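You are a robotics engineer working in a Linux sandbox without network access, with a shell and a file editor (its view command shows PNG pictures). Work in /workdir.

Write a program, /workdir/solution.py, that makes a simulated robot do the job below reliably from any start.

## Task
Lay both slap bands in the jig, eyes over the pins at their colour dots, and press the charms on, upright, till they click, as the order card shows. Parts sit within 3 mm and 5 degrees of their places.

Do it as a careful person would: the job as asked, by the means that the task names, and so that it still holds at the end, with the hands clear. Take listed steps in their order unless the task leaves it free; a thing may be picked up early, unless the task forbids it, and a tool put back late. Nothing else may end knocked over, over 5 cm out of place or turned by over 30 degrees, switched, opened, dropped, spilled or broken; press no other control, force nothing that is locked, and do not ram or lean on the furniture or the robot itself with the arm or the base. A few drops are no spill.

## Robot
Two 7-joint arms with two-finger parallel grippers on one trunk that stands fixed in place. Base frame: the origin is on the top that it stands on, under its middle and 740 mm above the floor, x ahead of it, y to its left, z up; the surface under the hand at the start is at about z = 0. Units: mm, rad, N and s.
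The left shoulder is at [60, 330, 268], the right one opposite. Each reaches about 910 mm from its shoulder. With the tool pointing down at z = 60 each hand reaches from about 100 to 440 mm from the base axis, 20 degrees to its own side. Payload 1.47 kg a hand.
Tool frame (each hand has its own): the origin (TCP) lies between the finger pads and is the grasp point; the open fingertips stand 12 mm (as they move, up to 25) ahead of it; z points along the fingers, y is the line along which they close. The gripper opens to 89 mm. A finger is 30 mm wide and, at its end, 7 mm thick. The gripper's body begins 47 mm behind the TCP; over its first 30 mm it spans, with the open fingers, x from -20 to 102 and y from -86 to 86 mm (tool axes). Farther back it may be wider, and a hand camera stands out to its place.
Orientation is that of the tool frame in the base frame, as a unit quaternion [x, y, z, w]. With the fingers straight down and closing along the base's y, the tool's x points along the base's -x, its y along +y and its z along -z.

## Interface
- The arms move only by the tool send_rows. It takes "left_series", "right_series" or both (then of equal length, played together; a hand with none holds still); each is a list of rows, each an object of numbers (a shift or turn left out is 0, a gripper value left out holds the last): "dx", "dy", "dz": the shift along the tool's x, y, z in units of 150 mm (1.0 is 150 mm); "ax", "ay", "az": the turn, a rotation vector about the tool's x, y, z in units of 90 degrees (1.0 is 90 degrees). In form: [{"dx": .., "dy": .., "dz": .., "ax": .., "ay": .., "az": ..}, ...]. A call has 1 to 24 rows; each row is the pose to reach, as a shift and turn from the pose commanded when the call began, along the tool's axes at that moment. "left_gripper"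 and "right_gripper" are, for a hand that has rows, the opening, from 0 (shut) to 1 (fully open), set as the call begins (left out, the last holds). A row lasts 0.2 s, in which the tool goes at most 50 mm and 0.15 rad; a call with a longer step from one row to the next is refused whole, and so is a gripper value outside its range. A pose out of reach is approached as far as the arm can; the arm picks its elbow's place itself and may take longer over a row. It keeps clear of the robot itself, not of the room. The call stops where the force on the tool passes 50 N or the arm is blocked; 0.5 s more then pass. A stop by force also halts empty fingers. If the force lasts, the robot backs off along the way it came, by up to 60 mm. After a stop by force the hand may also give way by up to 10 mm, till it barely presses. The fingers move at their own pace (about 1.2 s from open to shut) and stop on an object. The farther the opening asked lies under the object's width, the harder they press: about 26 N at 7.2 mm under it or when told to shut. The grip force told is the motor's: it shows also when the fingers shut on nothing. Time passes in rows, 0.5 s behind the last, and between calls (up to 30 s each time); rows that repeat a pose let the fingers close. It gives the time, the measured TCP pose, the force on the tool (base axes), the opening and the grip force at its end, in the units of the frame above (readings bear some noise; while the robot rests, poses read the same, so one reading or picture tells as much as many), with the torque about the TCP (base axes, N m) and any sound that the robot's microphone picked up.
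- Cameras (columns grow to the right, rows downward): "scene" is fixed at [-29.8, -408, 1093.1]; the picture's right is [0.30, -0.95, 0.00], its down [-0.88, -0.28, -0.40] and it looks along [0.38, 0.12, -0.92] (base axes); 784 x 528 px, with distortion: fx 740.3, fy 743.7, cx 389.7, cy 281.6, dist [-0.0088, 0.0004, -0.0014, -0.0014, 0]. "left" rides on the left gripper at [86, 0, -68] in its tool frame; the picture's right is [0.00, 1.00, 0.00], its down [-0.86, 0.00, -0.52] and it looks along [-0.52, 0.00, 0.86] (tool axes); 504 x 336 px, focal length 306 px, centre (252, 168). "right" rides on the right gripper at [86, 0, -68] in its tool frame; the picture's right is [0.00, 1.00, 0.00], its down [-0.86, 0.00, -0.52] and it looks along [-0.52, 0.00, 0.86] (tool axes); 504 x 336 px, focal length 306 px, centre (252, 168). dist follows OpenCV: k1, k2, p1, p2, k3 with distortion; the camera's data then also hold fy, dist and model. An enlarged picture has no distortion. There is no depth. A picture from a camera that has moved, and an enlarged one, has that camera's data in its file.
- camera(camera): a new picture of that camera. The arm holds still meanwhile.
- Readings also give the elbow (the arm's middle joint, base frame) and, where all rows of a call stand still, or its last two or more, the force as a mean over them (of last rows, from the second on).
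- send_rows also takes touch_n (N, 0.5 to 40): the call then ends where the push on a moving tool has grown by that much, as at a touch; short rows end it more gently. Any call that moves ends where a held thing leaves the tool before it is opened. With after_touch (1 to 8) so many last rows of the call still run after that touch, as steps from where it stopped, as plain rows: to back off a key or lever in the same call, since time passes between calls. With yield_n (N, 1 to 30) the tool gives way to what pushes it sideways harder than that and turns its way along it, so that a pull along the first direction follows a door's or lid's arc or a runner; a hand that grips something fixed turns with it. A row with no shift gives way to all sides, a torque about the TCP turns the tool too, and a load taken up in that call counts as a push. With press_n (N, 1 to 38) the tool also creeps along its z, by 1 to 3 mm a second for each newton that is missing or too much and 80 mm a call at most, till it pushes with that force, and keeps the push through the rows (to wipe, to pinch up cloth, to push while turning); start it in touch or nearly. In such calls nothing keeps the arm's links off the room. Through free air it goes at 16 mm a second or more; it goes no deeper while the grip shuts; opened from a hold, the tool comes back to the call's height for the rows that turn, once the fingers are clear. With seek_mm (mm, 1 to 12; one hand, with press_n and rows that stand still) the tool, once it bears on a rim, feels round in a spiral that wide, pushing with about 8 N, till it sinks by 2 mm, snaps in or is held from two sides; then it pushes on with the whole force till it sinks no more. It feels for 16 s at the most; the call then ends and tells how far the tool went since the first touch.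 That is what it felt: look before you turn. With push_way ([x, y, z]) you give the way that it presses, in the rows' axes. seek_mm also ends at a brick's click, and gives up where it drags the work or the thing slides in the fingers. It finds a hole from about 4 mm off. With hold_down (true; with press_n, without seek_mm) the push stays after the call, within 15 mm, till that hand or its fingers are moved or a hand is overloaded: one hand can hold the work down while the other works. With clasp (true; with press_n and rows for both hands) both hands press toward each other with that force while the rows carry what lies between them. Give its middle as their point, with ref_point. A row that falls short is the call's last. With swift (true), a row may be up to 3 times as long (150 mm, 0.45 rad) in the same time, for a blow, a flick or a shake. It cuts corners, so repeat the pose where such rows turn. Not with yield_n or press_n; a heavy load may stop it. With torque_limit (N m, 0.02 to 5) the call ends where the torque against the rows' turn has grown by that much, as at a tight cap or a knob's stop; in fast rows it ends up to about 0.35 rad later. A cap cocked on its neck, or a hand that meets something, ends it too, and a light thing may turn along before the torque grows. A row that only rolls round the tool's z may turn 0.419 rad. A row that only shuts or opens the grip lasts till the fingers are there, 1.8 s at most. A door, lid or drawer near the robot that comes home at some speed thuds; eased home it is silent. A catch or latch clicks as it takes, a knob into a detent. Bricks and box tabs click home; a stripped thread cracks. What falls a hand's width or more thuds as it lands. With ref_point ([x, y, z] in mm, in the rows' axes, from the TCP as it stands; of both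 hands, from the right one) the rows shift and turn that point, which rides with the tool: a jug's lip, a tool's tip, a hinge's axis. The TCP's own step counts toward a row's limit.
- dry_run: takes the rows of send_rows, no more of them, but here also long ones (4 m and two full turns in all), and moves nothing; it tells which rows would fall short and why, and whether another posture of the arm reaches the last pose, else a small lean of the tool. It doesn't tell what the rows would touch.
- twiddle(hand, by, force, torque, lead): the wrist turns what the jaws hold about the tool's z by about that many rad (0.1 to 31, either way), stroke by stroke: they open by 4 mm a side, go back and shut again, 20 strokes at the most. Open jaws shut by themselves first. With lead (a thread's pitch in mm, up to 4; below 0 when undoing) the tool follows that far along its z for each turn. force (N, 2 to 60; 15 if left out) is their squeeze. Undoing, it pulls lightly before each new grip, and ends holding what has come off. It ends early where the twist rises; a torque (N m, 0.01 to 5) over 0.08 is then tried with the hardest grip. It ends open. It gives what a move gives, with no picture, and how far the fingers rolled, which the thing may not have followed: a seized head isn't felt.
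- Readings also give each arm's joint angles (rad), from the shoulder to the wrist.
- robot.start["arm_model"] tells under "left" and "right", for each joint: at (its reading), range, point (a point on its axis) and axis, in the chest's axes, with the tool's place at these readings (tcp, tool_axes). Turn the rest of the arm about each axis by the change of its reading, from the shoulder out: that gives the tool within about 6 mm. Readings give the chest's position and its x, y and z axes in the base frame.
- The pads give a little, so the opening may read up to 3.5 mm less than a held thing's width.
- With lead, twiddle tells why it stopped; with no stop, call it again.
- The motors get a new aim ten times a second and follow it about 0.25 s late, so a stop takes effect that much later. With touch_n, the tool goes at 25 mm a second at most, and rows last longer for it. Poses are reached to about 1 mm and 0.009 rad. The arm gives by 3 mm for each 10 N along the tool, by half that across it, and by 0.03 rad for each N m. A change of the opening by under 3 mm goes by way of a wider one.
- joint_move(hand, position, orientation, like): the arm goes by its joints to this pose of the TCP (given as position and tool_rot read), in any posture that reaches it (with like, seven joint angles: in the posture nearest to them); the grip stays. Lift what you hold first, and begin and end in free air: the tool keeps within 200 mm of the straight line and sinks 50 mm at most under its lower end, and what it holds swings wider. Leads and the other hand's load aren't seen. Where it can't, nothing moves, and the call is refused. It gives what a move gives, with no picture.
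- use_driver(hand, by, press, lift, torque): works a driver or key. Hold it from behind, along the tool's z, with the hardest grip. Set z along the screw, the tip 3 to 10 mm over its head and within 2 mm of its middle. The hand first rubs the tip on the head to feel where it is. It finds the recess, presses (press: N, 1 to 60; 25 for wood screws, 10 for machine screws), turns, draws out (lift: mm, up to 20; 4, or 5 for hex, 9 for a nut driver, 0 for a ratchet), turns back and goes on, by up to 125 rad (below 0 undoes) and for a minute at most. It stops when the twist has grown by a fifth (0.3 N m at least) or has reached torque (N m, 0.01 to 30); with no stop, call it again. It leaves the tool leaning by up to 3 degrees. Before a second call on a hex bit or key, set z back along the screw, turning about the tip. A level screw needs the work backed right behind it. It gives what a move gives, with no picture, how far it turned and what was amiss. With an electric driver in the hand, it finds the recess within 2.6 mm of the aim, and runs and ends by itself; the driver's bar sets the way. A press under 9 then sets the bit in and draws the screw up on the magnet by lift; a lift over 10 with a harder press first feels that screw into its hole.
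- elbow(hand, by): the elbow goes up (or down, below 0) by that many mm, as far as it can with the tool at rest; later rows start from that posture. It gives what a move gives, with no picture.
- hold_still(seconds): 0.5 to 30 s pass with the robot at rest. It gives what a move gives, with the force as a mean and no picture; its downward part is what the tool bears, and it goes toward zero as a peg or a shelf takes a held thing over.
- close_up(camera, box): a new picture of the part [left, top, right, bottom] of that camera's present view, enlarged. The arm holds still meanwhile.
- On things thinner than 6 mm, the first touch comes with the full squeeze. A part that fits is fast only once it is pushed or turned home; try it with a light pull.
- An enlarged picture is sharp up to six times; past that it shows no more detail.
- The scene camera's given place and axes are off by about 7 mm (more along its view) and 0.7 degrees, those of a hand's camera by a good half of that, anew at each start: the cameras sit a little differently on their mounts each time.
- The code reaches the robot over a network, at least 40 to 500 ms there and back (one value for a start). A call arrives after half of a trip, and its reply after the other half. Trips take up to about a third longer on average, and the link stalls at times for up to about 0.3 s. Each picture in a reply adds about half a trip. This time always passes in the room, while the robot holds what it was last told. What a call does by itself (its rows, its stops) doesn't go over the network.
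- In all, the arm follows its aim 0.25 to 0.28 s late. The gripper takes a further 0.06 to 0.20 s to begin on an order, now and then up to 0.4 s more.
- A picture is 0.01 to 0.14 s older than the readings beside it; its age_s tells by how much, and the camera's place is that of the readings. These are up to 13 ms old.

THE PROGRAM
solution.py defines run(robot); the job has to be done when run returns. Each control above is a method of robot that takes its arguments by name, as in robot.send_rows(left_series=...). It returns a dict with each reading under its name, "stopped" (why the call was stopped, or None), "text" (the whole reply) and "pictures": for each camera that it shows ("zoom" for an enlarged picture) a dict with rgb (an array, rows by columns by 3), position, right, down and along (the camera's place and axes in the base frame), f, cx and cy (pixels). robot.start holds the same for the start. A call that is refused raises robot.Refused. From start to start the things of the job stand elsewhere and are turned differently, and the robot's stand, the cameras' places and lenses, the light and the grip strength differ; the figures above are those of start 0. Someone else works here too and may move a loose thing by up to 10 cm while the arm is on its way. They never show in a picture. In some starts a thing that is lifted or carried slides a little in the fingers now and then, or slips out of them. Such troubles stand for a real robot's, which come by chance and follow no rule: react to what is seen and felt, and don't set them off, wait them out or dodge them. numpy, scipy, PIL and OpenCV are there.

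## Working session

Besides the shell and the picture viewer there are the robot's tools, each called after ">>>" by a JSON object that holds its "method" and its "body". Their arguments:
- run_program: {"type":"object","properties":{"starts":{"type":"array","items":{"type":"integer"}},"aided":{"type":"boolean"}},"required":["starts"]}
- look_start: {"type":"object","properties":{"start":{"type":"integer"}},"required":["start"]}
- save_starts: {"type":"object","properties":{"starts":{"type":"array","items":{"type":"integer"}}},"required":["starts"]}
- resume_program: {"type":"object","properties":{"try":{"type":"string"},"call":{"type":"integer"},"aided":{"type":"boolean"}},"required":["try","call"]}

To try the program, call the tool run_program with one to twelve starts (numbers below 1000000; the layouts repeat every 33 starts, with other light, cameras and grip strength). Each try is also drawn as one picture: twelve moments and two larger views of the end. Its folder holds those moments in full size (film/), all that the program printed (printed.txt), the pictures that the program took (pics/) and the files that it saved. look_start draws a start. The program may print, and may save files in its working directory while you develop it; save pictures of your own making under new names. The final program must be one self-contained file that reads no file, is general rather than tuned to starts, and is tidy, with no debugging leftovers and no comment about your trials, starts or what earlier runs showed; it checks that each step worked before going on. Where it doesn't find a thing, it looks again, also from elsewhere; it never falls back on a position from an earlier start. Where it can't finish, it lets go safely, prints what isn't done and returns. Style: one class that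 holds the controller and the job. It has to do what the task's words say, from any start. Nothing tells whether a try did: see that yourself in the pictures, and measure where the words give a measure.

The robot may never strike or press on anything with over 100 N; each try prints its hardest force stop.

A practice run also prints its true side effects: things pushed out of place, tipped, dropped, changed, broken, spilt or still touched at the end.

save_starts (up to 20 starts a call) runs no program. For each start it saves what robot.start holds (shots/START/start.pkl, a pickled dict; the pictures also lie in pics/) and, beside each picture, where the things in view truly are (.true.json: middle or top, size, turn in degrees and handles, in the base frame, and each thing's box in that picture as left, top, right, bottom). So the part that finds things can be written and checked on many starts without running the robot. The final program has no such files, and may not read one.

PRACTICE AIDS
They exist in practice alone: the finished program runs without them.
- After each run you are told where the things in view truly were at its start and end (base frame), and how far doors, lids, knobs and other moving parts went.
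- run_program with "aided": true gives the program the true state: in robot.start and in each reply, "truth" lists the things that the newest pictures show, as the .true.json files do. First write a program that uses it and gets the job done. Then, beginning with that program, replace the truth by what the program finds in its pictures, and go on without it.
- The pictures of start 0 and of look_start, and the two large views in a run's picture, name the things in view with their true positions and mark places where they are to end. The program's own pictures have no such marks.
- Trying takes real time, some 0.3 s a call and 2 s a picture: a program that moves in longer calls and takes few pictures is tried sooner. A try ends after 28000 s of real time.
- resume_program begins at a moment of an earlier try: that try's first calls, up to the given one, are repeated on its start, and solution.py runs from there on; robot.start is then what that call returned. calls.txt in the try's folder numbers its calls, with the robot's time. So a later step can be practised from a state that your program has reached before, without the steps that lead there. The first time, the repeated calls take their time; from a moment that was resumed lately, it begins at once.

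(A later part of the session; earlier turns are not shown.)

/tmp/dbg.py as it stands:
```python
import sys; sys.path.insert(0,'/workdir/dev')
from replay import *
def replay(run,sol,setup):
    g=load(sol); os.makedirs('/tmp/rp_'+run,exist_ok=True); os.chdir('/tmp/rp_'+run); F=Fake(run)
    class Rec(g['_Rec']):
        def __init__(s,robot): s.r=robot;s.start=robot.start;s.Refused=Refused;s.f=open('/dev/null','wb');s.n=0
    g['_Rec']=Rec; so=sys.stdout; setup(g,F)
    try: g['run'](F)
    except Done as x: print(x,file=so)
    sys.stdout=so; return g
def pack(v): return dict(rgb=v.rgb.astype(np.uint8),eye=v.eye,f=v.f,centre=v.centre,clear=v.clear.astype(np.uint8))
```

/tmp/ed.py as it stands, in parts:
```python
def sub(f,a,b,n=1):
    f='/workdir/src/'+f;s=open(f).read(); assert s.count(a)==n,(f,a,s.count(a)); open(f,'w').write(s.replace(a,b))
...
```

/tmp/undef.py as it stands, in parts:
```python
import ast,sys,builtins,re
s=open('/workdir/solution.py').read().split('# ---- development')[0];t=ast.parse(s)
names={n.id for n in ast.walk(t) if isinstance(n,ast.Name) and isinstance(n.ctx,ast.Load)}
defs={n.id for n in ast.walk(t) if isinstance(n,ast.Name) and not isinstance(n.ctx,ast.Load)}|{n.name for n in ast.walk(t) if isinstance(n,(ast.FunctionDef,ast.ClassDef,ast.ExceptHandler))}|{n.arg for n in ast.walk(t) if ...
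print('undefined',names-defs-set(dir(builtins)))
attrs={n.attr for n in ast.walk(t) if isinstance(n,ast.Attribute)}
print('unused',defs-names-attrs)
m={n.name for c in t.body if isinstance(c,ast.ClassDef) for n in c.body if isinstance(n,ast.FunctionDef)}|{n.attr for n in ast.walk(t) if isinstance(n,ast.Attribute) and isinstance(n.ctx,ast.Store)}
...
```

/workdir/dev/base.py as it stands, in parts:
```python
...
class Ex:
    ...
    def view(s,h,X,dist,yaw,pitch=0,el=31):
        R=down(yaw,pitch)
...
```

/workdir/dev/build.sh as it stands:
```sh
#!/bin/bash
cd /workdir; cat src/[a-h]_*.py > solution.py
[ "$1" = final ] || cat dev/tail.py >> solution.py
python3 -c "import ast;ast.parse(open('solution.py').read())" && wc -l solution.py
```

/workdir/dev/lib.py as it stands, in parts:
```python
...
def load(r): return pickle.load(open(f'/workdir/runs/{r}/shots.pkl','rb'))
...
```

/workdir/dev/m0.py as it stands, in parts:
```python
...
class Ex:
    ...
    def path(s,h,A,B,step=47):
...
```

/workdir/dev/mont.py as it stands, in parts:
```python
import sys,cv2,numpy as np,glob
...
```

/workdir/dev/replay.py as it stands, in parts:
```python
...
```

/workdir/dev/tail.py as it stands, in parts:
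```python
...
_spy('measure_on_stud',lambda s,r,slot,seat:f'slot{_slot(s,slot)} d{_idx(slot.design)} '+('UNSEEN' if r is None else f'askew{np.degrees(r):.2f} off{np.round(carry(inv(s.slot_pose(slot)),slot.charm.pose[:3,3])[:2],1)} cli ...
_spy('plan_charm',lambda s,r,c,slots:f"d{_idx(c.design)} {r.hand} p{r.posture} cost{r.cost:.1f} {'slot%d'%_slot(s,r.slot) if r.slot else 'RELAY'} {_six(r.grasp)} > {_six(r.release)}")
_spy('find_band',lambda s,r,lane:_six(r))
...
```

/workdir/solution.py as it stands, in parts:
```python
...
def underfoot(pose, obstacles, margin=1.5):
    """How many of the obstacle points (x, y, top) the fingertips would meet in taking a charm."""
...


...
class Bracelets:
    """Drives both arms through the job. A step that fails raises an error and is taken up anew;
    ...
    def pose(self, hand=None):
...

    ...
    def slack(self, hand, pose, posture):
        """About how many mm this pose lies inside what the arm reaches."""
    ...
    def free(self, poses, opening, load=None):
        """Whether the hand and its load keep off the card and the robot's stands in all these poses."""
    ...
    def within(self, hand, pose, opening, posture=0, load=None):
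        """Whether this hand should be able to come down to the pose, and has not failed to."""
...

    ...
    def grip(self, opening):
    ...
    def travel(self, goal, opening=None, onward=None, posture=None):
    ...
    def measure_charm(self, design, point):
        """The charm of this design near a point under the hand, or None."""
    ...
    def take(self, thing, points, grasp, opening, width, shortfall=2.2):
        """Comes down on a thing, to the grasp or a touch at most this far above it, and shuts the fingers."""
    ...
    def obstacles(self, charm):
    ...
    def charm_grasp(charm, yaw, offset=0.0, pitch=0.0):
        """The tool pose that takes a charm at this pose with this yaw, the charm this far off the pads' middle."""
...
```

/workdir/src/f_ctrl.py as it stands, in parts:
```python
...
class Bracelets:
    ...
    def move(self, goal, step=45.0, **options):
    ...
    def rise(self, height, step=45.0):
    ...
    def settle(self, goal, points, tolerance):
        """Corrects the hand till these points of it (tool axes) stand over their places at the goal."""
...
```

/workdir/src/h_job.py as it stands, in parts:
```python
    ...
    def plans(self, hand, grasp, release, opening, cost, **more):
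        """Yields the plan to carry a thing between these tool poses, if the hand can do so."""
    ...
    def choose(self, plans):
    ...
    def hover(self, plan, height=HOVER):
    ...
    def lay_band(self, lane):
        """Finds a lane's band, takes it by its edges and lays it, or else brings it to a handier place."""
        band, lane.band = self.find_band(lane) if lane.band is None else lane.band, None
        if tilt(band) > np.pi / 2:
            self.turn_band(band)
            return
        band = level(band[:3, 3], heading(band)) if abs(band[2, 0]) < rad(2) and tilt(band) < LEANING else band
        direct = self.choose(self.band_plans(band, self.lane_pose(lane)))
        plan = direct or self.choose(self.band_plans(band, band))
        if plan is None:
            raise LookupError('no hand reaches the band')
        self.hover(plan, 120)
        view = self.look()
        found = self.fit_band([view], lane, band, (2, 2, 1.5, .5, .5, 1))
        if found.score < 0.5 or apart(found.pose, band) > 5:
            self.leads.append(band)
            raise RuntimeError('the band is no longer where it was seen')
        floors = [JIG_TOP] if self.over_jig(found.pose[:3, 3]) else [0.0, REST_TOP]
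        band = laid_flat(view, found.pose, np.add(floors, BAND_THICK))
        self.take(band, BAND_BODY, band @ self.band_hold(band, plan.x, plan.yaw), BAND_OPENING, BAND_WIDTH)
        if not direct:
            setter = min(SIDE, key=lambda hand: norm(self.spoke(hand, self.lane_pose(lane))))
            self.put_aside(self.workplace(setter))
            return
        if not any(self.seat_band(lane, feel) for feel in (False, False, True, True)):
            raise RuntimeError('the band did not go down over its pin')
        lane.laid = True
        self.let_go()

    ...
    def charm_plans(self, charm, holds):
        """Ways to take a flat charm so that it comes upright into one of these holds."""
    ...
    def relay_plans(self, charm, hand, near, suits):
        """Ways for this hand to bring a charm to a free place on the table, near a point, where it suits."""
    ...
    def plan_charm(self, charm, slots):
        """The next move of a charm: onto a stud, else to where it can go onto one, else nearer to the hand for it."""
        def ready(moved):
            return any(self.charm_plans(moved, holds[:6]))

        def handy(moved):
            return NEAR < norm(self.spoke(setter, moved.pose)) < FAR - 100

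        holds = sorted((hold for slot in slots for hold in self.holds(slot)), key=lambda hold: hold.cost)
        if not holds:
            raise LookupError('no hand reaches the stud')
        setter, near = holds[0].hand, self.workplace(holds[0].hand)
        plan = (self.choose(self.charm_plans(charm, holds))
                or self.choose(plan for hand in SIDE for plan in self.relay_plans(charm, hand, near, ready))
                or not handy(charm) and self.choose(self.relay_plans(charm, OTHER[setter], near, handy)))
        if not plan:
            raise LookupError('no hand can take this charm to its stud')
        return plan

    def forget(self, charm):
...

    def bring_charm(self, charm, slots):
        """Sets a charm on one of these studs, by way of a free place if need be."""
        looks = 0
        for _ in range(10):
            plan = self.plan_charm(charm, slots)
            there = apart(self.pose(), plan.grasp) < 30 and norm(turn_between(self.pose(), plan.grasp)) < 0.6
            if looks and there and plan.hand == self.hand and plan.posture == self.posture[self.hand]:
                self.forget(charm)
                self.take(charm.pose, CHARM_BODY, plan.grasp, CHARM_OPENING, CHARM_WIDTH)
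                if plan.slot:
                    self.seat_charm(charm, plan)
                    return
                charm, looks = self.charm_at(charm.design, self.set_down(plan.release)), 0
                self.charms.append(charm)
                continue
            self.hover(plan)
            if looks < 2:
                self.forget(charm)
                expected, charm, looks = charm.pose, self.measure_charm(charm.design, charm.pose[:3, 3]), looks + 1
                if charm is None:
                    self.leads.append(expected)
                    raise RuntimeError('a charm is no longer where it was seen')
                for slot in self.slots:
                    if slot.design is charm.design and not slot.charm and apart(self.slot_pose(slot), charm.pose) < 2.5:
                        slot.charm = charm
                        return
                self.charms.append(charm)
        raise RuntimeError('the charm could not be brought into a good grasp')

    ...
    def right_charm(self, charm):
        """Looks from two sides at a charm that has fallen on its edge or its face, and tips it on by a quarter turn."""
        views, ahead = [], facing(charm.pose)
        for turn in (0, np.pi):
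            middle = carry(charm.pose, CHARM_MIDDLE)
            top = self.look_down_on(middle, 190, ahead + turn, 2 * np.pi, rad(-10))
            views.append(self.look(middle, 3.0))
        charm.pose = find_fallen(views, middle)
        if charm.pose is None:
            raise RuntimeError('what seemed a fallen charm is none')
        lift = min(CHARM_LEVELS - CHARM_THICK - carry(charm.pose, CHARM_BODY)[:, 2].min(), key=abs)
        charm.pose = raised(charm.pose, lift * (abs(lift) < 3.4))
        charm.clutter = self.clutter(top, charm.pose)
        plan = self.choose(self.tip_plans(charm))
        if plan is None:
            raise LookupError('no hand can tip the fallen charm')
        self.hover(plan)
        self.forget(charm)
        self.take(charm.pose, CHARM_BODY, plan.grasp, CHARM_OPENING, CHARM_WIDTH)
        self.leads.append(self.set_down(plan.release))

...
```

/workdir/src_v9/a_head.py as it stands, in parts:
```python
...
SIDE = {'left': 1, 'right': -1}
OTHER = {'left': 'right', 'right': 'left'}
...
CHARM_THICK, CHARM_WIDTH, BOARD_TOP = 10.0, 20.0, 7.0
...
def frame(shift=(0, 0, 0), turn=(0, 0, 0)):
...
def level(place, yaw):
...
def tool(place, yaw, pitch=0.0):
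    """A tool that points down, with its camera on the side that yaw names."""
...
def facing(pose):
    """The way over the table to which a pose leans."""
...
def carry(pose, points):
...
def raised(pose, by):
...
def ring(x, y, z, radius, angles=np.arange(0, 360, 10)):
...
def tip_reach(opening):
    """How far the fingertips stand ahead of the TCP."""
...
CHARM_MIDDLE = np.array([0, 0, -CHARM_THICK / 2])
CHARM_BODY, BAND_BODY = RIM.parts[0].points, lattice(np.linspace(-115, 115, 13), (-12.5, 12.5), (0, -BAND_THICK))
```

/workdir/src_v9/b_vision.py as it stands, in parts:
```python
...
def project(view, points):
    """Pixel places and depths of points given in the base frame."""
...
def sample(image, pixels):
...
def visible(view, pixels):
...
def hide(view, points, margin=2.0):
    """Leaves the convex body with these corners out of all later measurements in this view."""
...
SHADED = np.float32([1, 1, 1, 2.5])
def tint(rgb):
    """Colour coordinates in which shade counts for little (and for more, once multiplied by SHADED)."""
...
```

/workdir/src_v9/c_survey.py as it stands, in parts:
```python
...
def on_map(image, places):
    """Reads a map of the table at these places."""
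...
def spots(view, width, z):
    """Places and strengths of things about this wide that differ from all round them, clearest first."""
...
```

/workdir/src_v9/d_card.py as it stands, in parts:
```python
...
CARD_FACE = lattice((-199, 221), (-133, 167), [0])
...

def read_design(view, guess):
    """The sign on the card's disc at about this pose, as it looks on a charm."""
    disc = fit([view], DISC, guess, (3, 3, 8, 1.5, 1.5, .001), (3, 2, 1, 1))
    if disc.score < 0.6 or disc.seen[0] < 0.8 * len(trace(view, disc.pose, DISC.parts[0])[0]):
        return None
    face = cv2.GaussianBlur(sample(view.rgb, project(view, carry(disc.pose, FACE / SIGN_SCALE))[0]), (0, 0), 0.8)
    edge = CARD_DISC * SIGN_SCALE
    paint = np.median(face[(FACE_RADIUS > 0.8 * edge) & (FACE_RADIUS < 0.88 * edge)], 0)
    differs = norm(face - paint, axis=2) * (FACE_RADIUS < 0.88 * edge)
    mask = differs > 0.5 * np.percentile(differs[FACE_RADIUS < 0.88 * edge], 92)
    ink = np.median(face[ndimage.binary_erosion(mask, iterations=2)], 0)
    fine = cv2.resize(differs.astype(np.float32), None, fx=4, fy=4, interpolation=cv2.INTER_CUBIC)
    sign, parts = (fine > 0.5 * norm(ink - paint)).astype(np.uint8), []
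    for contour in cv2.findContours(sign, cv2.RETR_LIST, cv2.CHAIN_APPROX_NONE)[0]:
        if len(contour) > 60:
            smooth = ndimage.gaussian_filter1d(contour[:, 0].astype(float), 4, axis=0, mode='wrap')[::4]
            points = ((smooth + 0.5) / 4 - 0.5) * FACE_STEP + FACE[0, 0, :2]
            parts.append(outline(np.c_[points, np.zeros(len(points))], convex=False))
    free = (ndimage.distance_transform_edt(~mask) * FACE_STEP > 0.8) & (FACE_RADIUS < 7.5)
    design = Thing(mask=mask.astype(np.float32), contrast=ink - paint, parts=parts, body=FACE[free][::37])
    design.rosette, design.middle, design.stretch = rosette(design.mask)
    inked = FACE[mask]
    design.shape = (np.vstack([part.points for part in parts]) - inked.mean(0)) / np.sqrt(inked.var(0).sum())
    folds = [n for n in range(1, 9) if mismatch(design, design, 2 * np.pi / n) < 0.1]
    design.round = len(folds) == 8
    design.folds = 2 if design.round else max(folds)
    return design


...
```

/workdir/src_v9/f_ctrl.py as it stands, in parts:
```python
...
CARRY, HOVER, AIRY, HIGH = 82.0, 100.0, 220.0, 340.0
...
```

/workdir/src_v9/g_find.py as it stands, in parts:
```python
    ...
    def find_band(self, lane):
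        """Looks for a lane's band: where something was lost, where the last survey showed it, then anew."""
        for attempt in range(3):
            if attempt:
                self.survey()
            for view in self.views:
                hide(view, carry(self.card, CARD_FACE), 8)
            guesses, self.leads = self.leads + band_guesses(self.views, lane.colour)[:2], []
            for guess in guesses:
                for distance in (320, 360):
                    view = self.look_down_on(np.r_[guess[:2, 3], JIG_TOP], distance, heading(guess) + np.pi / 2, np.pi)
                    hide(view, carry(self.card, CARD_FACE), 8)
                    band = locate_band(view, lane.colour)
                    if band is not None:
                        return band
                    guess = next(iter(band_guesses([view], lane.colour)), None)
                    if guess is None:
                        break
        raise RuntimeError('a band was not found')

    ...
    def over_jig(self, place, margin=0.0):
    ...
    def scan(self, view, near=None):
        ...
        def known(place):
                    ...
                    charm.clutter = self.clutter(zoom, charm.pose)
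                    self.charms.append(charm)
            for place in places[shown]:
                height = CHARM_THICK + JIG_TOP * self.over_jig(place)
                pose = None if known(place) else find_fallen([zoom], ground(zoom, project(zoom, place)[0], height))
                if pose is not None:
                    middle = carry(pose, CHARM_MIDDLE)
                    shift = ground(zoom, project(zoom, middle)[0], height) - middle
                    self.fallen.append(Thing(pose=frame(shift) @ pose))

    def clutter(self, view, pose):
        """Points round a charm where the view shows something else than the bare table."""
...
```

```bash
cd /workdir; grep -n "Setback" -B6 runs/030_start214/log.txt | cut -c1-260 | head -40; cat dev/an.py | head -50
```

```text
588-   plan_charm d5 left p0 cost0.0 slot8 272.6 -276.6 28.4 y-73.27 t0.0 > 240.1 179.1 51.4 y-172.88 t0.0 cpu0.1
589-#475 t569.4 bring_charm/take L3 [272.8, -277.0, 41.7] F[-0.2, 0.2, -0.2] w31.9 {'gripper': 0.36} 
590-#476 t571.2 bring_charm/take L6 [273.1, -277.5, 27.3] F[0.8, 0.2, 0.0] w31.9 {'touch_n': 5.0} 
591-#477 t572.1 bring_charm/take L2 [272.2, -276.7, 28.5] F[0.1, -0.1, -0.5] w31.9 {'touch_n': 5.0} 
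592-#478 t573.3 take/grip L1 [271.7, -276.9, 28.2] F[-0.3, -0.3, 0.3] w12.0 {'gripper': 0.13} 
593-#479 t574.5 take/grip L1 [271.8, -276.9, 28.1] F[0.7, 0.3, -0.2] w32.1 {'gripper': 0.36} 
594:Setback: the thing is not in the fingers
595-#480 t575.6 recover/rise L3 [271.2, -277.1, 101.0] F[0.0, -0.3, 0.6] w32.1  
596-#482 t577.2 search/look_down_on L5 [273.6, -266.9, 224.8] F[4.3, 1.2, -2.5] w88.0 {'gripper': 1.0} ['the right upper arm leant on something, up to 12 N', 'stops so far: 1', 'stopped in row 5 (left hand): the arm was blocked (hand on the other arm); the com
597:Setback: the move ended early: stopped in row 5 (left hand): the arm was blocked (hand on the other arm); the commanded pose is now the measured one
--
728-#568 t682.2 bring_charm/take L3 [276.6, 571.8, 54.1] F[0.3, 0.4, 0.7] w31.8 {'gripper': 0.36} ['stops so far: 1']
729-#569 t684.0 bring_charm/take L6 [276.9, 572.4, 40.2] F[-0.2, 0.3, 0.1] w31.8 {'touch_n': 5.0} ['stops so far: 1']
730-#570 t685.3 take/grip L1 [276.9, 572.4, 40.3] F[0.8, 0.5, -0.3] w16.7 {'gripper': 0.13} ['stops so far: 1']
731-#572 t690.0 set_down/travel L20 [353.6, 270.9, 84.0] F[-0.1, 0.6, 0.0] w16.7  ['stops so far: 1']
732-#573 t693.0 set_down/travel L12 [375.1, 113.6, 55.0] F[-1.1, 0.4, 0.7] w16.7  ['stops so far: 1']
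733-#574 t695.0 bring_charm/set_down L9 [375.9, 114.9, 40.1] F[0.5, 0.2, 0.6] w16.7 {'touch_n': 3.0} ['stops so far: 1', "stopped in row 7 (left hand): the force on the tool changed by as much as was asked; the commanded pose now lies on the row's line, as far
734:Setback: the place was not free
import sys,re,glob
for d in sorted(glob.glob(f'/workdir/runs/{sys.argv[1]}_start*')):
    L=open(d+'/log.txt').read().split('\n')
    T='\n'.join(L)
    c=lambda p:len(re.findall(p,T))
    ask=[abs(float(x)) for x in re.findall(r'askew(-?[\d.]+)',T)]
    fs=[float(x) for x in re.findall(r'fit find_stud BAND .* s([\d.]+) ',T)]
    print('==',d.split('/')[-1],L[-2],'|',L[-3][:60],f"| survey {c('   survey ')} joint {c('JOINT')} refused {c('REFUSED')} relay {c('bring_charm/set_down')} seek {c('seek_mm')} press {c('fasten/press .*touch_n')} twist {c('torque_limit')} bandtry {c('seat_band .*touch_n')} chkF {c('check_band False')} pop {c('pop')} minstud {min(fs,default=0)}")
    for i,l in enumerate(L):
        if l.startswith(('Setback','While','BUG')): print('    ',i+1,l[:100])
```

```bash
cd /workdir; dev/build.sh; python3 /tmp/undef.py; cat > /tmp/foot.py <<'EOF'
import sys; sys.path.insert(0,'/workdir/dev')
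from lib import *
D=pickle.load(open('/tmp/scan222.pkl','rb'))
print(len(D), D[0].keys(), type(D[0]['view']))
ims=[]
for i,d in enumerate(D):
    v=d['view']
    if isinstance(v,dict):
        v=Thing(**v); v.rgb=v.rgb.astype(np.float32); v.clear=v.clear.astype(np.float32); v.tint=tint(cv2.GaussianBlur(v.rgb,(0,0),0.6))
    p,_=project(v,(515,-58,10))
    ok=0<p[0]<504 and 0<p[1]<336
    print(i,d['surveys'],v.eye[:3,3],p,ok)
    if ok and len(ims)<6:
        im=cv2.resize(v.rgb[...,::-1].astype(np.uint8),None,fx=1,fy=1)
        for q in project(v,carry(d['card'],CARD_FACE))[0]: cv2.circle(im,tuple(int(x) for x in q),3,(0,0,255),1)
        x,y=int(p[0]),int(p[1]); crop=np.pad(im,((60,60),(90,90),(0,0)))[y:y+120,x:x+180]
        ims.append(cv2.resize(crop,None,fx=3,fy=3,interpolation=cv2.INTER_CUBIC))
print(carry(D[0]['card'],CARD_FACE))
while len(ims)%2: ims.append(ims[0]*0)
cv2.imwrite('/workdir/v/a.png',np.vstack([np.hstack(ims[i:i+2]) for i in range(0,len(ims),2)]))
EOF
python3 /tmp/foot.py | tail -50
```

```text
2021 solution.py
undefined set()
unused {None, '_', '__init__'}
self? set()
long []
9 3 [329.89 673.64 437.97] [  88.49 -529.5 ] False
10 3 [ 327.52 -673.28  440.6 ] [ 411.61 -416.26] False
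11 3 [333.68 442.85 436.44] [ 100.33 -294.38] False
12 3 [ 325.62 -446.38  444.1 ] [ 401.01 -186.91] False
13 3 [330.1  185.73 440.24] [114.66 -55.54] False
14 3 [ 323.82 -186.56  439.97] [393.34  30.54] True
15 3 [331.39 138.92 440.14] [116.23 -16.12] False
16 3 [ 326.7  -138.96  442.11] [385.28  68.35] True
17 4 [461.79 667.8  440.64] [ 205.75 -511.83] False
18 4 [ 455.71 -671.38  438.45] [ 299.05 -411.25] False
19 4 [470.49 538.4  437.45] [ 215.03 -385.05] False
20 4 [ 465.91 -541.57  442.73] [ 288.42 -273.23] False
21 4 [472.6  280.49 439.94] [ 220.14 -137.64] False
22 4 [ 464.62 -278.23  440.13] [287.93 -44.06] False
23 4 [472.21 139.6  438.15] [220.81 -19.68] False
24 4 [ 466.92 -139.43  443.13] [285.25  66.87] True
25 5 [386.23 659.9  436.14] [ 137.58 -515.04] False
26 5 [ 383.01 -660.88  439.52] [ 362.91 -398.08] False
27 5 [386.64 399.81 437.75] [ 150.21 -244.73] False
28 5 [ 379.72 -397.57  442.43] [ 356.77 -143.58] False
29 5 [386.43 134.61 438.43] [156.96 -16.03] False
30 5 [ 380.02 -140.06  440.03] [349.39  66.89] True
31 6 [434.13 688.9  439.93] [ 181.47 -531.99] False
32 6 [ 424.82 -691.15  440.25] [ 326.99 -430.58] False
33 6 [431.23 488.3  439.92] [ 181.46 -329.1 ] False
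34 6 [ 428.62 -489.63  441.54] [ 318.75 -230.65] False
35 6 [430.01 231.11 436.02] [185.72 -96.02] False
36 6 [ 423.61 -228.15  439.62] [317.12   0.6 ] True
37 6 [432.4  139.8  439.42] [190.37 -18.4 ] False
38 6 [ 424.52 -141.64  442.84] [316.24  66.64] True
39 7 [330.99 676.03 438.52] [  84.33 -533.79] False
40 7 [ 326.02 -674.41  440.02] [ 410.88 -421.47] False
41 7 [333.19 443.24 437.62] [ 102.47 -290.16] False
42 7 [ 323.72 -443.14  444.64] [ 402.12 -180.84] False
43 7 [331.2  184.62 438.42] [112.62 -56.9 ] False
44 7 [ 325.62 -184.74  440.54] [391.    33.74] True
45 7 [330.39 137.32 437.83] [114.08 -15.4 ] False
46 7 [ 325.62 -139.81  441.72] [387.29  67.08] True
47 8 [461.3  671.03 437.92] [ 206.28 -527.48] False
48 8 [ 454.71 -673.6   440.79] [ 292.32 -413.72] False
49 8 [472.2  538.13 439.72] [ 217.21 -382.03] False
50 8 [ 467.12 -540.02  440.84] [ 287.66 -280.69] False
51 8 [470.   281.43 439.82] [ 218.35 -138.23] False
52 8 [ 462.12 -277.13  442.54] [289.98 -40.17] False
53 8 [470.48 138.23 439.71] [218.79 -17.31] False
54 8 [ 466.82 -141.43  442.64] [285.39  66.64] True
[[ 506.69    8.92    7.64]
 [ 664.47   28.1   262.07]
 [ 560.84 -407.57    5.46]
 [ 718.62 -388.39  259.89]]
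```

View /workdir/v/a.png

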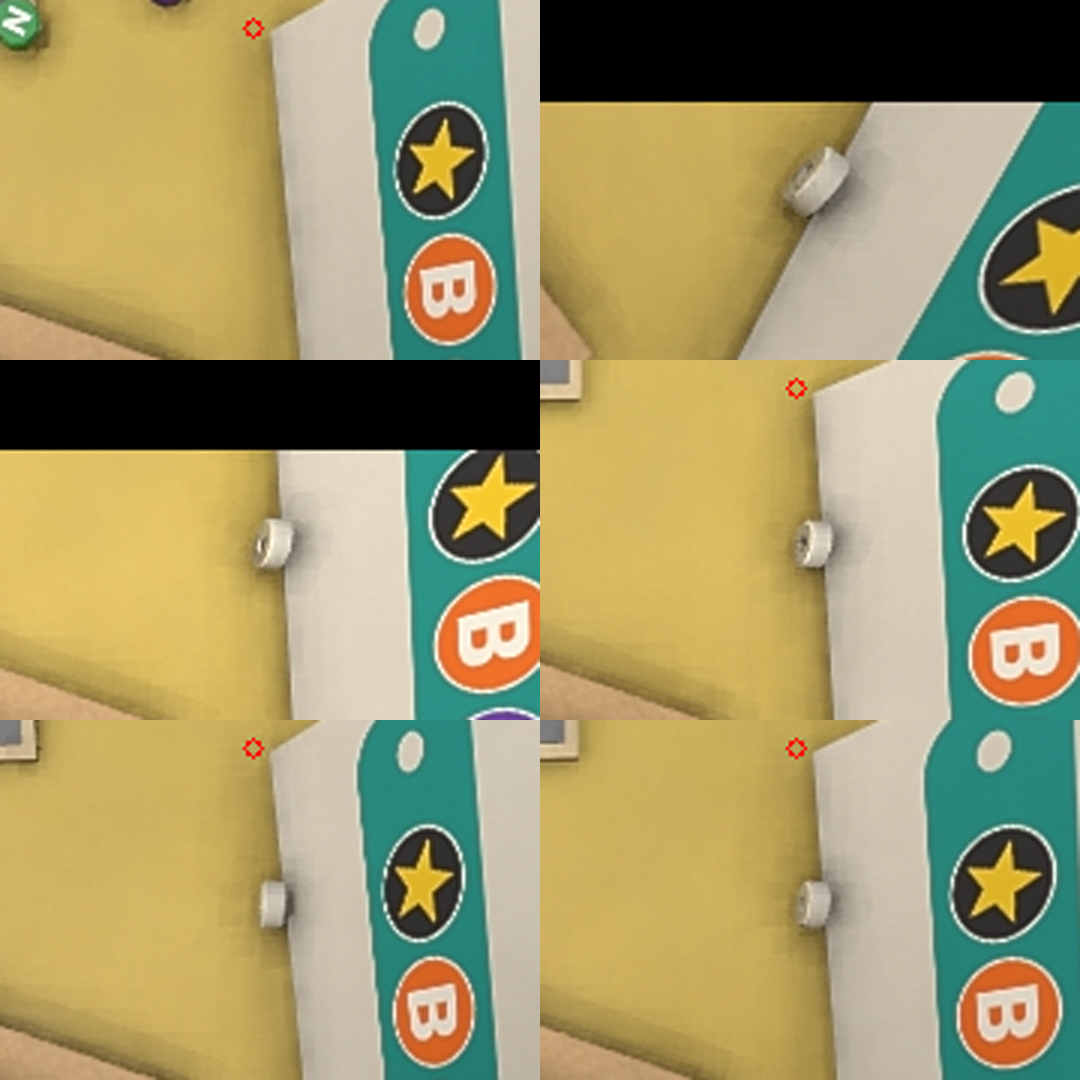

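```bash
cd /tmp; cat > e2.py <<'EOF'
from ed import *
sub('d_card.py','''def read_design(view, guess):''','''def foot_spots(view, card):
    """The places where something breaks the even line of the card's foot."""
    foot = np.linspace(*carry(card, CARD_FACE[::2]), 210) * (1, 1, 0) + (0, 0, CHARM_THICK)
    strip = foot[:, None] + np.arange(-2, 13, 2)[:, None] * level((0, 0, 0), facing(card))[:3, 0]
    pixels, _ = project(view, strip)
    colours = sample(view.tint * SHADED, pixels)
    odd = norm(colours - ndimage.median_filter(colours, (31, 1, 1), mode='mirror'), axis=2).mean(1)
    odd = ndimage.gaussian_filter1d(odd, 2) * ndimage.minimum_filter1d(visible(view, pixels).all(1), 17)
    return strip[(odd > 0.025) & (odd == ndimage.maximum_filter1d(odd, 15)), 4]


def read_design(view, guess):''')
EOF
python3 e2.py; cat > /tmp/foot.py <<'EOF'
import sys; sys.path.insert(0,'/workdir/dev')
from lib import *
D=pickle.load(open('/tmp/scan222.pkl','rb'))
for i,d in enumerate(D):
    v=d['view']
    if isinstance(v,dict):
        v=Thing(**v); v.rgb=v.rgb.astype(np.float32); v.clear=v.clear.astype(np.float32); v.tint=tint(cv2.GaussianBlur(v.rgb,(0,0),0.6))
    card=d['card']
    foot = np.linspace(*carry(card, CARD_FACE[::2]), 210) * (1, 1, 0) + (0, 0, CHARM_THICK)
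    strip = foot[:, None] + np.arange(-2, 13, 2)[:, None] * level((0, 0, 0), facing(card))[:3, 0]
    pixels, _ = project(view:=v, strip)
    colours = sample(view.tint * SHADED, pixels)
    odd = norm(colours - ndimage.median_filter(colours, (31, 1, 1), mode='mirror'), axis=2).mean(1)
    vis=ndimage.minimum_filter1d(visible(view, pixels).all(1), 17)
    odd = ndimage.gaussian_filter1d(odd, 2) * vis
    pk=np.nonzero((odd>0.008)&(odd == ndimage.maximum_filter1d(odd, 15)))[0]
    if vis.any(): print(i,vis.sum(),[(np.round(strip[k,4,:2]).tolist(),round(float(odd[k]),3)) for k in pk])
EOF
python3 /tmp/foot.py | tail -50
```

```text
3 36 [([555.0, -408.0], 0.008)]
5 167 [([555.0, -408.0], 0.01)]
6 13 []
7 210 [([555.0, -408.0], 0.014)]
8 178 [([510.0, -60.0], 0.084), ([555.0, -408.0], 0.017)]
12 58 [([555.0, -408.0], 0.011)]
14 132 [([510.0, -62.0], 0.091)]
15 15 [([501.0, 8.0], 0.009)]
16 132 [([501.0, 8.0], 0.014), ([510.0, -62.0], 0.091)]
20 11 []
22 141 [([555.0, -408.0], 0.009)]
23 13 []
24 210 [([501.0, 8.0], 0.009), ([510.0, -60.0], 0.081), ([555.0, -408.0], 0.017)]
28 82 [([555.0, -408.0], 0.013)]
29 15 []
30 185 [([501.0, 8.0], 0.01), ([510.0, -60.0], 0.084), ([555.0, -408.0], 0.015)]
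34 35 []
36 168 [([512.0, -76.0], 0.018), ([555.0, -408.0], 0.013)]
37 14 []
38 210 [([501.0, 8.0], 0.009), ([510.0, -60.0], 0.084), ([555.0, -408.0], 0.012)]
42 60 [([555.0, -408.0], 0.01)]
44 133 [([510.0, -60.0], 0.095)]
45 16 [([501.0, 8.0], 0.009)]
46 132 [([501.0, 8.0], 0.011), ([510.0, -60.0], 0.09)]
50 10 []
52 143 []
53 14 []
54 210 [([501.0, 8.0], 0.008), ([510.0, -60.0], 0.081), ([555.0, -408.0], 0.016)]
```

```bash
cd /tmp; cat > e3.py <<'EOF'
from ed import *
sub('d_card.py','return strip[(odd > 0.025) & (odd == ndimage.maximum_filter1d(odd, 15)), 4]','return strip[(odd > 0.035) & (odd == ndimage.maximum_filter1d(odd, 15)), 2]')
sub('d_card.py','''def foot_spots(view, card):
    """The places where something breaks the even line of the card's foot."""
    foot = np.linspace(*carry(card, CARD_FACE[::2]), 210) * (1, 1, 0) + (0, 0, CHARM_THICK)
    strip = foot[:, None] + np''','''def card_foot(card):
    return np.linspace(*carry(card, CARD_FACE[::2]), 210) * (1, 1, 0) + (0, 0, CHARM_THICK)


def foot_spots(view, card):
    """The places where something breaks the even line of the card's foot."""
    strip = card_foot(card)[:, None] + np''')
sub('g_find.py','''        hide(view, carry(self.card, CARD_FACE), 8)
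        places, strengths = spots(view, CHARM_WIDTH, CHARM_THICK)
''','''        at_foot = foot_spots(view, self.card)
        hide(view, carry(self.card, CARD_FACE), 8)
        places, strengths = spots(view, CHARM_WIDTH, CHARM_THICK)
        places, strengths = np.vstack([places, at_foot]), np.r_[strengths, np.full(len(at_foot), 0.06)]
''')
sub('g_find.py','''                    self.fallen.append(Thing(pose=frame(shift) @ pose))
''','''                    self.fallen.append(Thing(pose=frame(shift) @ pose))
        self.fallen += [Thing(pose=frame(place - CHARM_MIDDLE)) for place in at_foot if not known(place)]
''')
sub('h_job.py','''        plan = (self.choose(self.charm_plans(charm, holds))
                or self.choose(plan for hand in SIDE for plan in self.relay_plans(charm, hand, near, ready))
                or not handy(charm) and self.choose(self.relay_plans(charm, OTHER[setter], near, handy)))
        if not plan:
            raise LookupError('no hand can take this charm to its stud')
        return plan
''','''        plan = (self.choose(self.charm_plans(charm, holds))
                or self.choose(plan for hand in SIDE for plan in self.relay_plans(charm, hand, near, ready))
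                or not handy(charm) and self.choose(self.relay_plans(charm, OTHER[setter], near, handy)))
        if not plan and self.barred:
            raise LookupError('no hand can take this charm to its stud')
        return plan
''')
sub('h_job.py','''    def bring_charm(self, charm, slots):''','''    def rake(self, charm):
        """Draws a charm that the fingers cannot get round into the open, with the shut fingertips on its top."""
        top = np.r_[carry(charm.pose, CHARM_MIDDLE)[:2], carry(charm.pose, CHARM_BODY)[:, 2].max()]
        way = max(ring(0, 0, 0, 1), key=lambda way: on_map(self.room, top + np.outer((20, 40), way)).sum())
        yaws, leans = rad(np.arange(0, 360, 15)), rad([0, 15, -15, 30, -30])
        plan = self.choose(plan for hand, yaw, lean, shift in product(SIDE, yaws, leans, (0, 3, 6))
                           for start in [tool(top + shift * way, yaw) @ frame(turn=(lean, 0, 0))
                                         @ frame((0, -7 * np.sign(lean), -tip_reach(0)))]
                           for plan in self.plans(hand, start, frame(40 * way) @ start, 1.0, 4 * abs(lean) + shift / 4))
        if plan is None or self.over_jig(top):
            raise LookupError('no hand gets at the charm')
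        self.hover(plan)
        self.forget(charm)
        self.leads.append(plan.release)
        self.move(raised(plan.grasp, 14), 30)
        self.settle(raised(plan.grasp, 14), [(0, 0, 0)], 1.2)
        self.move(raised(plan.grasp, -6), 2, touch_n=3.0)
        down = (-plan.grasp[2, :3]).tolist()
        self.move(frame(40 * way) @ self.aim[self.hand], 2.5, press_n=3.0, push_way=down)
        self.rise(HOVER)

    def bring_charm(self, charm, slots):''')
sub('h_job.py','''            plan = self.plan_charm(charm, slots)
''','''            plan = self.plan_charm(charm, slots)
            if not plan:
                self.rake(charm)
                raise RuntimeError('a charm had to be drawn into the open first')
''')
sub('h_job.py','''        views, ahead = [], facing(charm.pose)
''','''        if norm((card_foot(self.card) - carry(charm.pose, CHARM_MIDDLE))[:, :2], axis=1).min() < 14:
            self.rake(charm)
            return
        views, ahead = [], facing(charm.pose)
''')
sub('h_job.py','''        if plan is None:
            raise LookupError('no hand can tip the fallen charm')
        self.hover(plan)
''','''        if plan is None:
            self.rake(charm)
            return
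        self.hover(plan)
''')
EOF
python3 e3.py; cd /workdir; sed -i "s/_spy('plan_charm',lambda s,r,c,slots:f/_spy('rake',lambda s,r,c:_six(c.pose))\n_spy('plan_charm',lambda s,r,c,slots:'NONE' if not r else f/" dev/tail.py; dev/build.sh; python3 /tmp/undef.py; ls dev
```

```text
2067 solution.py
undefined set()
unused {None, '__init__', '_'}
self? set()
long []
an.py
base.py
build.sh
collect10.py
collect_c.py
collect_o.py
designs.pkl
designs_of.py
exp_flip.py
geo.py
geo9.pkl
lib.py
m0.py
mock0.py
mont.py
rect.py
replay.py
seats.pkl
showshots.py
t_cal.py
t_card0.py
t_card1.py
t_charm.py
t_dbg.py
t_fin.py
t_fin2.py
t_plan.py
t_post.py
t_reach.py
t_sur.py
tail.py
truth.py
x_kin.py
x_kin2.py
x_phys.py
x_tip.py
x_twist.py
```

```bash
cd /workdir; cat > dev/x_foot.py <<'EOF'


# ---- experiment: leave charms at the card's foot ----
_oldnext=Bracelets.next_charm
def _next(self,slots):
    if not self.charms or getattr(self,'hooked',0)>=3: return _oldnext(self,slots)
    self.hooked=getattr(self,'hooked',0)+1
    foot=card_foot(self.card);out=level((0,0,0),facing(self.card))[:3,0]
    k=self.hooked
    for idx in ({1:[60,150,100],2:[100,40,170],3:[140,75,20]}[k]):
      place=foot[idx]
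      for charm in [c for c in self.charms if any(s.design is c.design for s in slots)]:
        for hand in SIDE:
            gap,z=((8,0),(-14,50),(-2,25))[k-1]
            rel=tool((*(place+out*(gap+7))[:2],6+tip_reach(20)-2+z),facing(self.card))
            for yaw in rad(np.arange(0,360,30)):
                g=self.charm_grasp(charm.pose,yaw,-7)
                if self.slack(hand,rel,0)>10 and self.within(hand,g,32,0) and not underfoot(g,self.obstacles(charm)):
                    self.hover(Thing(hand=hand,grasp=g,opening=32,posture=0))
                    self.forget(charm);charm=self.measure_charm(charm.design,charm.pose[:3,3])
                    g=self.charm_grasp(charm.pose,yaw,-7)
                    self.take(charm.pose,CHARM_BODY,g,32,20)
                    self.travel(frame(40*out+(0,0,60))@rel)
                    self.move(raised(rel,20),10);self.move(rel,3,touch_n=3.0)
                    self.held=None;self.grip(32);self.move(frame(30*out+(0,0,80))@self.aim[self.hand],15)
                    print('HOOK left',k,np.round(place))
                    self.leads.append(frame(place));return
Bracelets.next_charm=_next
EOF
dev/build.sh; cat dev/x_foot.py >> solution.py; python3 - <<'EOF'
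import sys; sys.path.insert(0,'/workdir/dev')
from lib import *
print(Bracelets.charm_grasp(level((0,0,10),0),0,-7)[:3,3])
EOF
```

```text
2067 solution.py
[ 7.    0.   28.39]
```

>>> {"method": "run_program", "body": {"starts": [24,3,8]}}

```text
start 24: the program ran to its end; ended at 875 s after 685 calls; force stops 0; side effects: none; picture: runs/031_start24/film.png
truly, at the start (base frame, mm): band jig middle [323.0, -167.0, 14.0], turned -19.0 degrees; slap band middle [192.0, 132.0, 18.0], turned -52.0 degrees; slap band middle [198.0, -452.0, 18.0], turned -113.0 degrees; heart charm middle [501.0, -545.0, 5.0], turned -163.0 degrees; letter m charm middle [437.0, 200.0, 5.0], turned 70.0 degrees; letter a charm middle [477.0, -491.0, 5.0], turned -173.0 degrees; letter m charm middle [384.0, 212.0, 12.0], turned 170.0 degrees; letter a charm middle [290.0, -497.0, 9.0], turned -151.0 degrees; letter n charm middle [400.0, 10.0, 12.0], turned -115.0 degrees; heart charm middle [453.0, -448.0, 5.0], turned 50.0 degrees; star charm middle [321.0, 130.0, 12.0], turned -58.0 degrees; letter b charm middle [398.0, -650.0, 5.0], turned 172.0 degrees; letter r charm middle [467.0, 31.0, 5.0], turned 74.0 degrees; letter a charm middle [325.0, -450.0, 12.0], turned -68.0 degrees; letter v charm middle [327.0, 208.0, 12.0], turned -11.0 degrees; letter o charm middle [358.0, -413.0, 12.0], turned -89.0 degrees
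truly, at the end (base frame, mm): band jig middle [323.0, -167.0, 14.0], turned -19.0 degrees; slap band middle [335.0, -133.0, 22.0], turned -19.0 degrees; slap band middle [312.0, -201.0, 22.0], turned -19.0 degrees; heart charm middle [422.0, -163.0, 28.0], turned -21.0 degrees; letter m charm middle [511.0, -114.0, 5.0], turned -101.0 degrees; letter a charm middle [369.0, -145.0, 28.0], turned -19.0 degrees; letter m charm middle [384.0, 212.0, 12.0], turned 170.0 degrees; letter a charm middle [317.0, -126.0, 28.0], turned -19.0 degrees; letter n charm middle [396.0, -154.0, 28.0], turned 161.0 degrees; heart charm middle [264.0, -108.0, 28.0], turned -19.0 degrees; star charm middle [321.0, 130.0, 12.0], turned -58.0 degrees; letter b charm middle [266.0, -185.0, 28.0], turned -20.0 degrees; letter r charm middle [293.0, -194.0, 28.0], turned -19.0 degrees; letter a charm middle [319.0, -203.0, 28.0], turned -20.0 degrees; letter v charm middle [346.0, -213.0, 28.0], turned -20.0 degrees; letter o charm middle [372.0, -222.0, 28.0], turned -19.0 degrees
ts at the charm
Setback: no hand gets at the charm
Setback: no hand gets at the charm
Setback: no hand gets at the charm
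Setback: no hand gets at the charm
Setback: no hand gets at the charm
Setback: no hand gets at the charm
Setback: no hand gets at the charm
Setback: no hand gets at the charm
Setback: no hand gets at the charm
Setback: no hand gets at the charm
Setback: no hand gets at the charm
Not done: charm 2 of band 1, charm 4 of band 1, charm 1 of band 2, charm 7 of band 2
real 692 sim 874.4

start 3: the program ran to its end; ended at 1257 s after 729 calls; force stops 0; side effects: none; picture: runs/031_start3/film.png
truly, at the start (base frame, mm): band jig middle [321.0, 292.0, 14.0], turned -173.0 degrees; slap band middle [169.0, 520.0, 18.0], turned -79.0 degrees; slap band middle [172.0, -1.0, 18.0], turned -125.0 degrees; heart charm middle [441.0, -155.0, 5.0], turned -1.0 degrees; letter m charm middle [488.0, 658.0, 5.0], turned -40.0 degrees; letter a charm middle [375.0, -102.0, 12.0], turned -27.0 degrees; letter m charm middle [337.0, 699.0, 5.0], turned -160.0 degrees; letter a charm middle [311.0, -134.0, 12.0], turned 121.0 degrees; letter n charm middle [458.0, 458.0, 5.0], turned -155.0 degrees; heart charm middle [553.0, 36.0, 5.0], turned -38.0 degrees; star charm middle [316.0, 531.0, 12.0], turned -58.0 degrees; letter b charm middle [327.0, -220.0, 5.0], turned -122.0 degrees; letter r charm middle [452.0, 519.0, 5.0], turned 138.0 degrees; letter a charm middle [317.0, -54.0, 12.0], turned -66.0 degrees; letter v charm middle [287.0, 596.0, 12.0], turned 53.0 degrees; letter o charm middle [289.0, -1.0, 12.0], turned -87.0 degrees
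truly, at the end (base frame, mm): band jig middle [319.0, 291.0, 14.0], turned -172.0 degrees; slap band middle [325.0, 255.0, 22.0], turned -172.0 degrees; slap band middle [315.0, 327.0, 22.0], turned -172.0 degrees; heart charm middle [400.0, 265.0, 28.0], turned -171.0 degrees; letter m charm middle [317.0, 253.0, 28.0], turned -172.0 degrees; letter m charm middle [372.0, 261.0, 28.0], turned -172.0 degrees; letter n charm middle [262.0, 245.0, 28.0], turned -172.0 degrees; heart charm middle [234.0, 241.0, 28.0], turned -170.0 degrees; star charm middle [390.0, 338.0, 28.0], turned -100.0 degrees; letter b charm middle [362.0, 334.0, 28.0], turned -172.0 degrees; letter r charm middle [334.0, 330.0, 28.0], turned -172.0 degrees; letter a charm middle [345.0, 257.0, 28.0], turned -173.0 degrees; letter o charm middle [251.0, 318.0, 28.0], turned 8.0 degrees; star charm middle [224.0, 314.0, 28.0], turned -172.0 degrees; bead dish middle [308.0, 816.0, 20.0], turned -90.0 degrees; band rest middle [169.0, 520.0, 8.0], turned -79.0 degrees

Both bands are laid and all charms are on.
real 857 sim 1256.7

start 8: the program ran to its end; ended at 930 s after 841 calls; force stops 0; side effects: none; picture: runs/031_start8/film.png
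truly, at the start (base frame, mm): band jig middle [303.0, 226.0, 14.0], turned -179.0 degrees; slap band middle [172.0, 459.0, 18.0], turned -83.0 degrees; slap band middle [141.0, -15.0, 18.0], turned -72.0 degrees; heart charm middle [544.0, -184.0, 5.0], turned 9.0 degrees; letter m charm middle [366.0, 674.0, 12.0], turned -180.0 degrees; letter a charm middle [522.0, -11.0, 5.0], turned 38.0 degrees; letter m charm middle [435.0, 577.0, 5.0], turned 98.0 degrees; letter a charm middle [355.0, -151.0, 12.0], turned -151.0 degrees; letter n charm middle [441.0, 376.0, 5.0], turned -50.0 degrees; heart charm middle [442.0, -7.0, 5.0], turned -125.0 degrees; star charm middle [291.0, 526.0, 10.0], turned 169.0 degrees; letter b charm middle [225.0, -155.0, 5.0], turned -178.0 degrees; letter r charm middle [449.0, 486.0, 5.0], turned -145.0 degrees; letter a charm middle [282.0, -34.0, 5.0], turned 45.0 degrees; letter v charm middle [326.0, 602.0, 12.0], turned -64.0 degrees; letter o charm middle [307.0, 34.0, 12.0], turned 172.0 degrees
truly, at the end (base frame, mm): band jig middle [303.0, 226.0, 14.0], turned -180.0 degrees; slap band middle [304.0, 190.0, 22.0], turned -180.0 degrees; slap band middle [303.0, 262.0, 22.0], turned -180.0 degrees; heart charm middle [380.0, 190.0, 28.0], turned 180.0 degrees; letter m charm middle [352.0, 190.0, 28.0], turned -179.0 degrees; letter a charm middle [268.0, 189.0, 28.0], turned -178.0 degrees; letter m charm middle [296.0, 190.0, 28.0], turned -180.0 degrees; letter a charm middle [324.0, 190.0, 28.0], turned -180.0 degrees; letter n charm middle [240.0, 189.0, 28.0], turned -179.0 degrees; heart charm middle [212.0, 189.0, 28.0], turned -179.0 degrees; star charm middle [379.0, 262.0, 28.0], turned 109.0 degrees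; letter b charm middle [351.0, 262.0, 28.0], turned -179.0 degrees; letter r charm middle [323.0, 262.0, 28.0], turned -179.0 degrees; letter a charm middle [295.0, 262.0, 28.0], turned -179.0 degrees; letter v charm middle [267.0, 261.0, 28.0], turned -179.0 degrees; letter o charm middle [239.0, 261.0, 28.0], turned -179.0 degrees
Setback: what seemed a fallen charm is none
Both bands are laid and all charms are on.
real 791 sim 930.0
```

```bash
cd /workdir; python3 dev/an.py 031 | cut -c1-200 | head -40; for s in 24 3 8; do echo == $s; grep -n "HOOK\| rake\|/rake\|FALLEN\|NONE" runs/031_start$s/log.txt | cut -c1-220 | head -30; done
```

```text
== 031_start24 real 692 sim 874.4 | Not done: charm 2 of band 1, charm 4 of band 1, charm 1 of b | survey 2 joint 5 refused 0 relay 2 seek 2 press 3 twist 2 bandtry 3 chkF 0 pop 0 minstud 0.71
     324 Setback: no hand gets at the charm
     326 Setback: no hand gets at the charm
     328 Setback: no hand gets at the charm
     330 Setback: no hand gets at the charm
     332 Setback: no hand gets at the charm
     334 Setback: no hand gets at the charm
     381 Setback: no hand gets at the charm
     383 Setback: no hand gets at the charm
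     385 Setback: no hand gets at the charm
     387 Setback: no hand gets at the charm
     389 Setback: no hand gets at the charm
     391 Setback: no hand gets at the charm
     401 Setback: the thing slipped out of the fingers
     805 Setback: the thing slipped out of the fingers
     975 Setback: no hand gets at the charm
     977 Setback: no hand gets at the charm
     979 Setback: no hand gets at the charm
     981 Setback: no hand gets at the charm
     983 Setback: no hand gets at the charm
     985 Setback: no hand gets at the charm
     987 Setback: no hand gets at the charm
     989 Setback: no hand gets at the charm
     991 Setback: no hand gets at the charm
     993 Setback: no hand gets at the charm
     995 Setback: no hand gets at the charm
     997 Setback: no hand gets at the charm
== 031_start3 real 857 sim 1256.7 | Both bands are laid and all charms are on. | survey 2 joint 6 refused 0 relay 0 seek 9 press 2 twist 2 bandtry 6 chkF 0 pop 0 minstud 0.7
== 031_start8 real 791 sim 930.0 | Both bands are laid and all charms are on. | survey 3 joint 6 refused 0 relay 1 seek 11 press 0 twist 0 bandtry 2 chkF 0 pop 0 minstud 0.69
     760 Setback: what seemed a fallen charm is none
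== 24
276:HOOK left 1 [ 518. -112.   10.]
295:HOOK left 2 [513. -72.  10.]
299:   FALLEN 1 [471.8 -75.1   9.4] tilt177 facing101 marks 0.00 -0.574
315:HOOK left 3 [ 522. -142.   10.]
323:   plan_charm NONE cpu0.1
325:   plan_charm NONE cpu0.1
327:   plan_charm NONE cpu0.1
329:   plan_charm NONE cpu0.1
331:   plan_charm NONE cpu0.1
333:   plan_charm NONE cpu0.1
380:   plan_charm NONE cpu0.1
382:   plan_charm NONE cpu0.1
384:   plan_charm NONE cpu0.1
386:   plan_charm NONE cpu0.1
388:   plan_charm NONE cpu0.1
390:   plan_charm NONE cpu0.1
752:   FALLEN 2 [472.2 -75.1   5.5] tilt178 facing13 marks 0.00 -1.128
767:   FALLEN 1 [ 505.6 -411.2    9.4] tilt90 facing-98 marks 0.00 0.000
778:   FALLEN 2 [ 505.7 -410.8   10.1] tilt90 facing81 marks 1.00 -0.097
974:   plan_charm NONE cpu0.1
976:   plan_charm NONE cpu0.1
978:   plan_charm NONE cpu0.1
980:   plan_charm NONE cpu0.1
982:   plan_charm NONE cpu0.1
984:   plan_charm NONE cpu0.1
986:   plan_charm NONE cpu0.1
988:   plan_charm NONE cpu0.1
990:   plan_charm NONE cpu0.1
992:   plan_charm NONE cpu0.1
994:   plan_charm NONE cpu0.1
== 3
318:HOOK left 3 [518. 538.  10.]
322:   FALLEN 1 [488.8 537.2   6.2] tilt177 facing8 marks 0.00 -0.389
835:   FALLEN 2 [488.9 536.9   5.1] tilt178 facing15 marks 0.00 -0.997
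848:   FALLEN 1 [453.2 108.    6.3] tilt90 facing-88 marks 0.00 0.000
858:   FALLEN 2 [453.1 108.8   9.8] tilt90 facing91 marks 2.76 -0.151
== 8
262:HOOK left 2 [552. 472.  10.]
266:   FALLEN 1 [503.9 476.9   6.8] tilt176 facing-95 marks 0.00 -0.629
282:HOOK left 3 [560. 511.  10.]
739:   FALLEN 2 [503.6 476.9   5.3] tilt178 facing5 marks 0.00 -1.201
752:   FALLEN 1 [607.4   2.1  -0. ] tilt89 facing59 marks 0.00 0.000
831:   FALLEN 1 [608.4   2.3   9.8] tilt88 facing59 marks 0.00 0.000
876:   FALLEN 2 [606.9   4.1  11.1] tilt90 facing57 marks 0.00 -0.024
889:   FALLEN 1 [459.5 -82.7   3.6] tilt169 facing61 marks 0.00 -0.607
901:   FALLEN 2 [458.7 -84.1   5.7] tilt179 facing-35 marks 0.00 -1.037
913:   FALLEN 1 [ 457.6 -114.1    3.8] tilt89 facing-121 marks 0.00 0.000
924:   FALLEN 2 [ 456.7 -115.3   11.1] tilt90 facing-120 marks 2.78 0.128
```

```bash
cd /workdir; cp solution.py /tmp/sol031.py; cat > /tmp/d31.py <<'EOF'
from dbg import *
import sys,pickle
so=sys.stdout
def setup(g,F):
    B=g['Bracelets'];old=B.rake
    def rake(self,charm):
        np=g['np']
        pickle.dump(dict(card=self.card,room=self.room,jig=self.jig,pose=charm.pose,base=self.base),open('/tmp/rake24.pkl','wb'))
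        print('charm',g['_six'](charm.pose),'card',np.round(g['carry'](self.card,g['CARD_FACE'])),'overjig',self.over_jig(charm.pose[:3,3]),'barred',len(self.barred),file=so)
        top=charm.pose[:3,3]
        way = max(g['ring'](0, 0, 0, 1), key=lambda way: g['on_map'](self.room, top + np.outer((20, 40), way)).sum())
        print('way',way,'local',g['carry'](g['inv'](self.card),top),file=so)
        for yaw in range(0,360,30):
            p=g['tool'](top,np.radians(yaw))@g['frame']((0,0,-g['tip_reach'](0)))
            print(yaw,[(round(self.slack(h,p,0)),self.free(h,[p],1.0),self.free(h,[g['frame'](40*way)@p],1.0)) for h in ('left','right')],file=so)
        import os;so.flush();os._exit(0)
    B.rake=rake
replay('031_start24','/tmp/sol031.py',setup)
EOF
cd /tmp; python3 d31.py 2>&1 | tail -30
```

```text
charm 512.0 -142.9 10.0 y-56.44 t5.0 card [[ 503.    8.   11.]
 [ 662.   25.  265.]
 [ 557. -409.    6.]
 [ 716. -391.  260.]] overjig False barred 0
way [-0.5       -0.8660254  0.       ] local [ -48.65395593 -138.04243141    9.10410148]
0 [(46, False, False), (149, False, False)]
30 [(46, False, False), (165, False, False)]
60 [(46, False, False), (134, False, False)]
90 [(30, False, True), (102, False, True)]
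120 [(-1, False, True), (71, False, True)]
150 [(1, False, True), (39, False, True)]
180 [(33, False, True), (8, False, True)]
210 [(46, False, True), (-8, False, True)]
240 [(46, False, True), (24, False, True)]
270 [(46, False, True), (55, False, True)]
300 [(46, False, False), (86, False, False)]
330 [(46, False, False), (118, False, False)]
```

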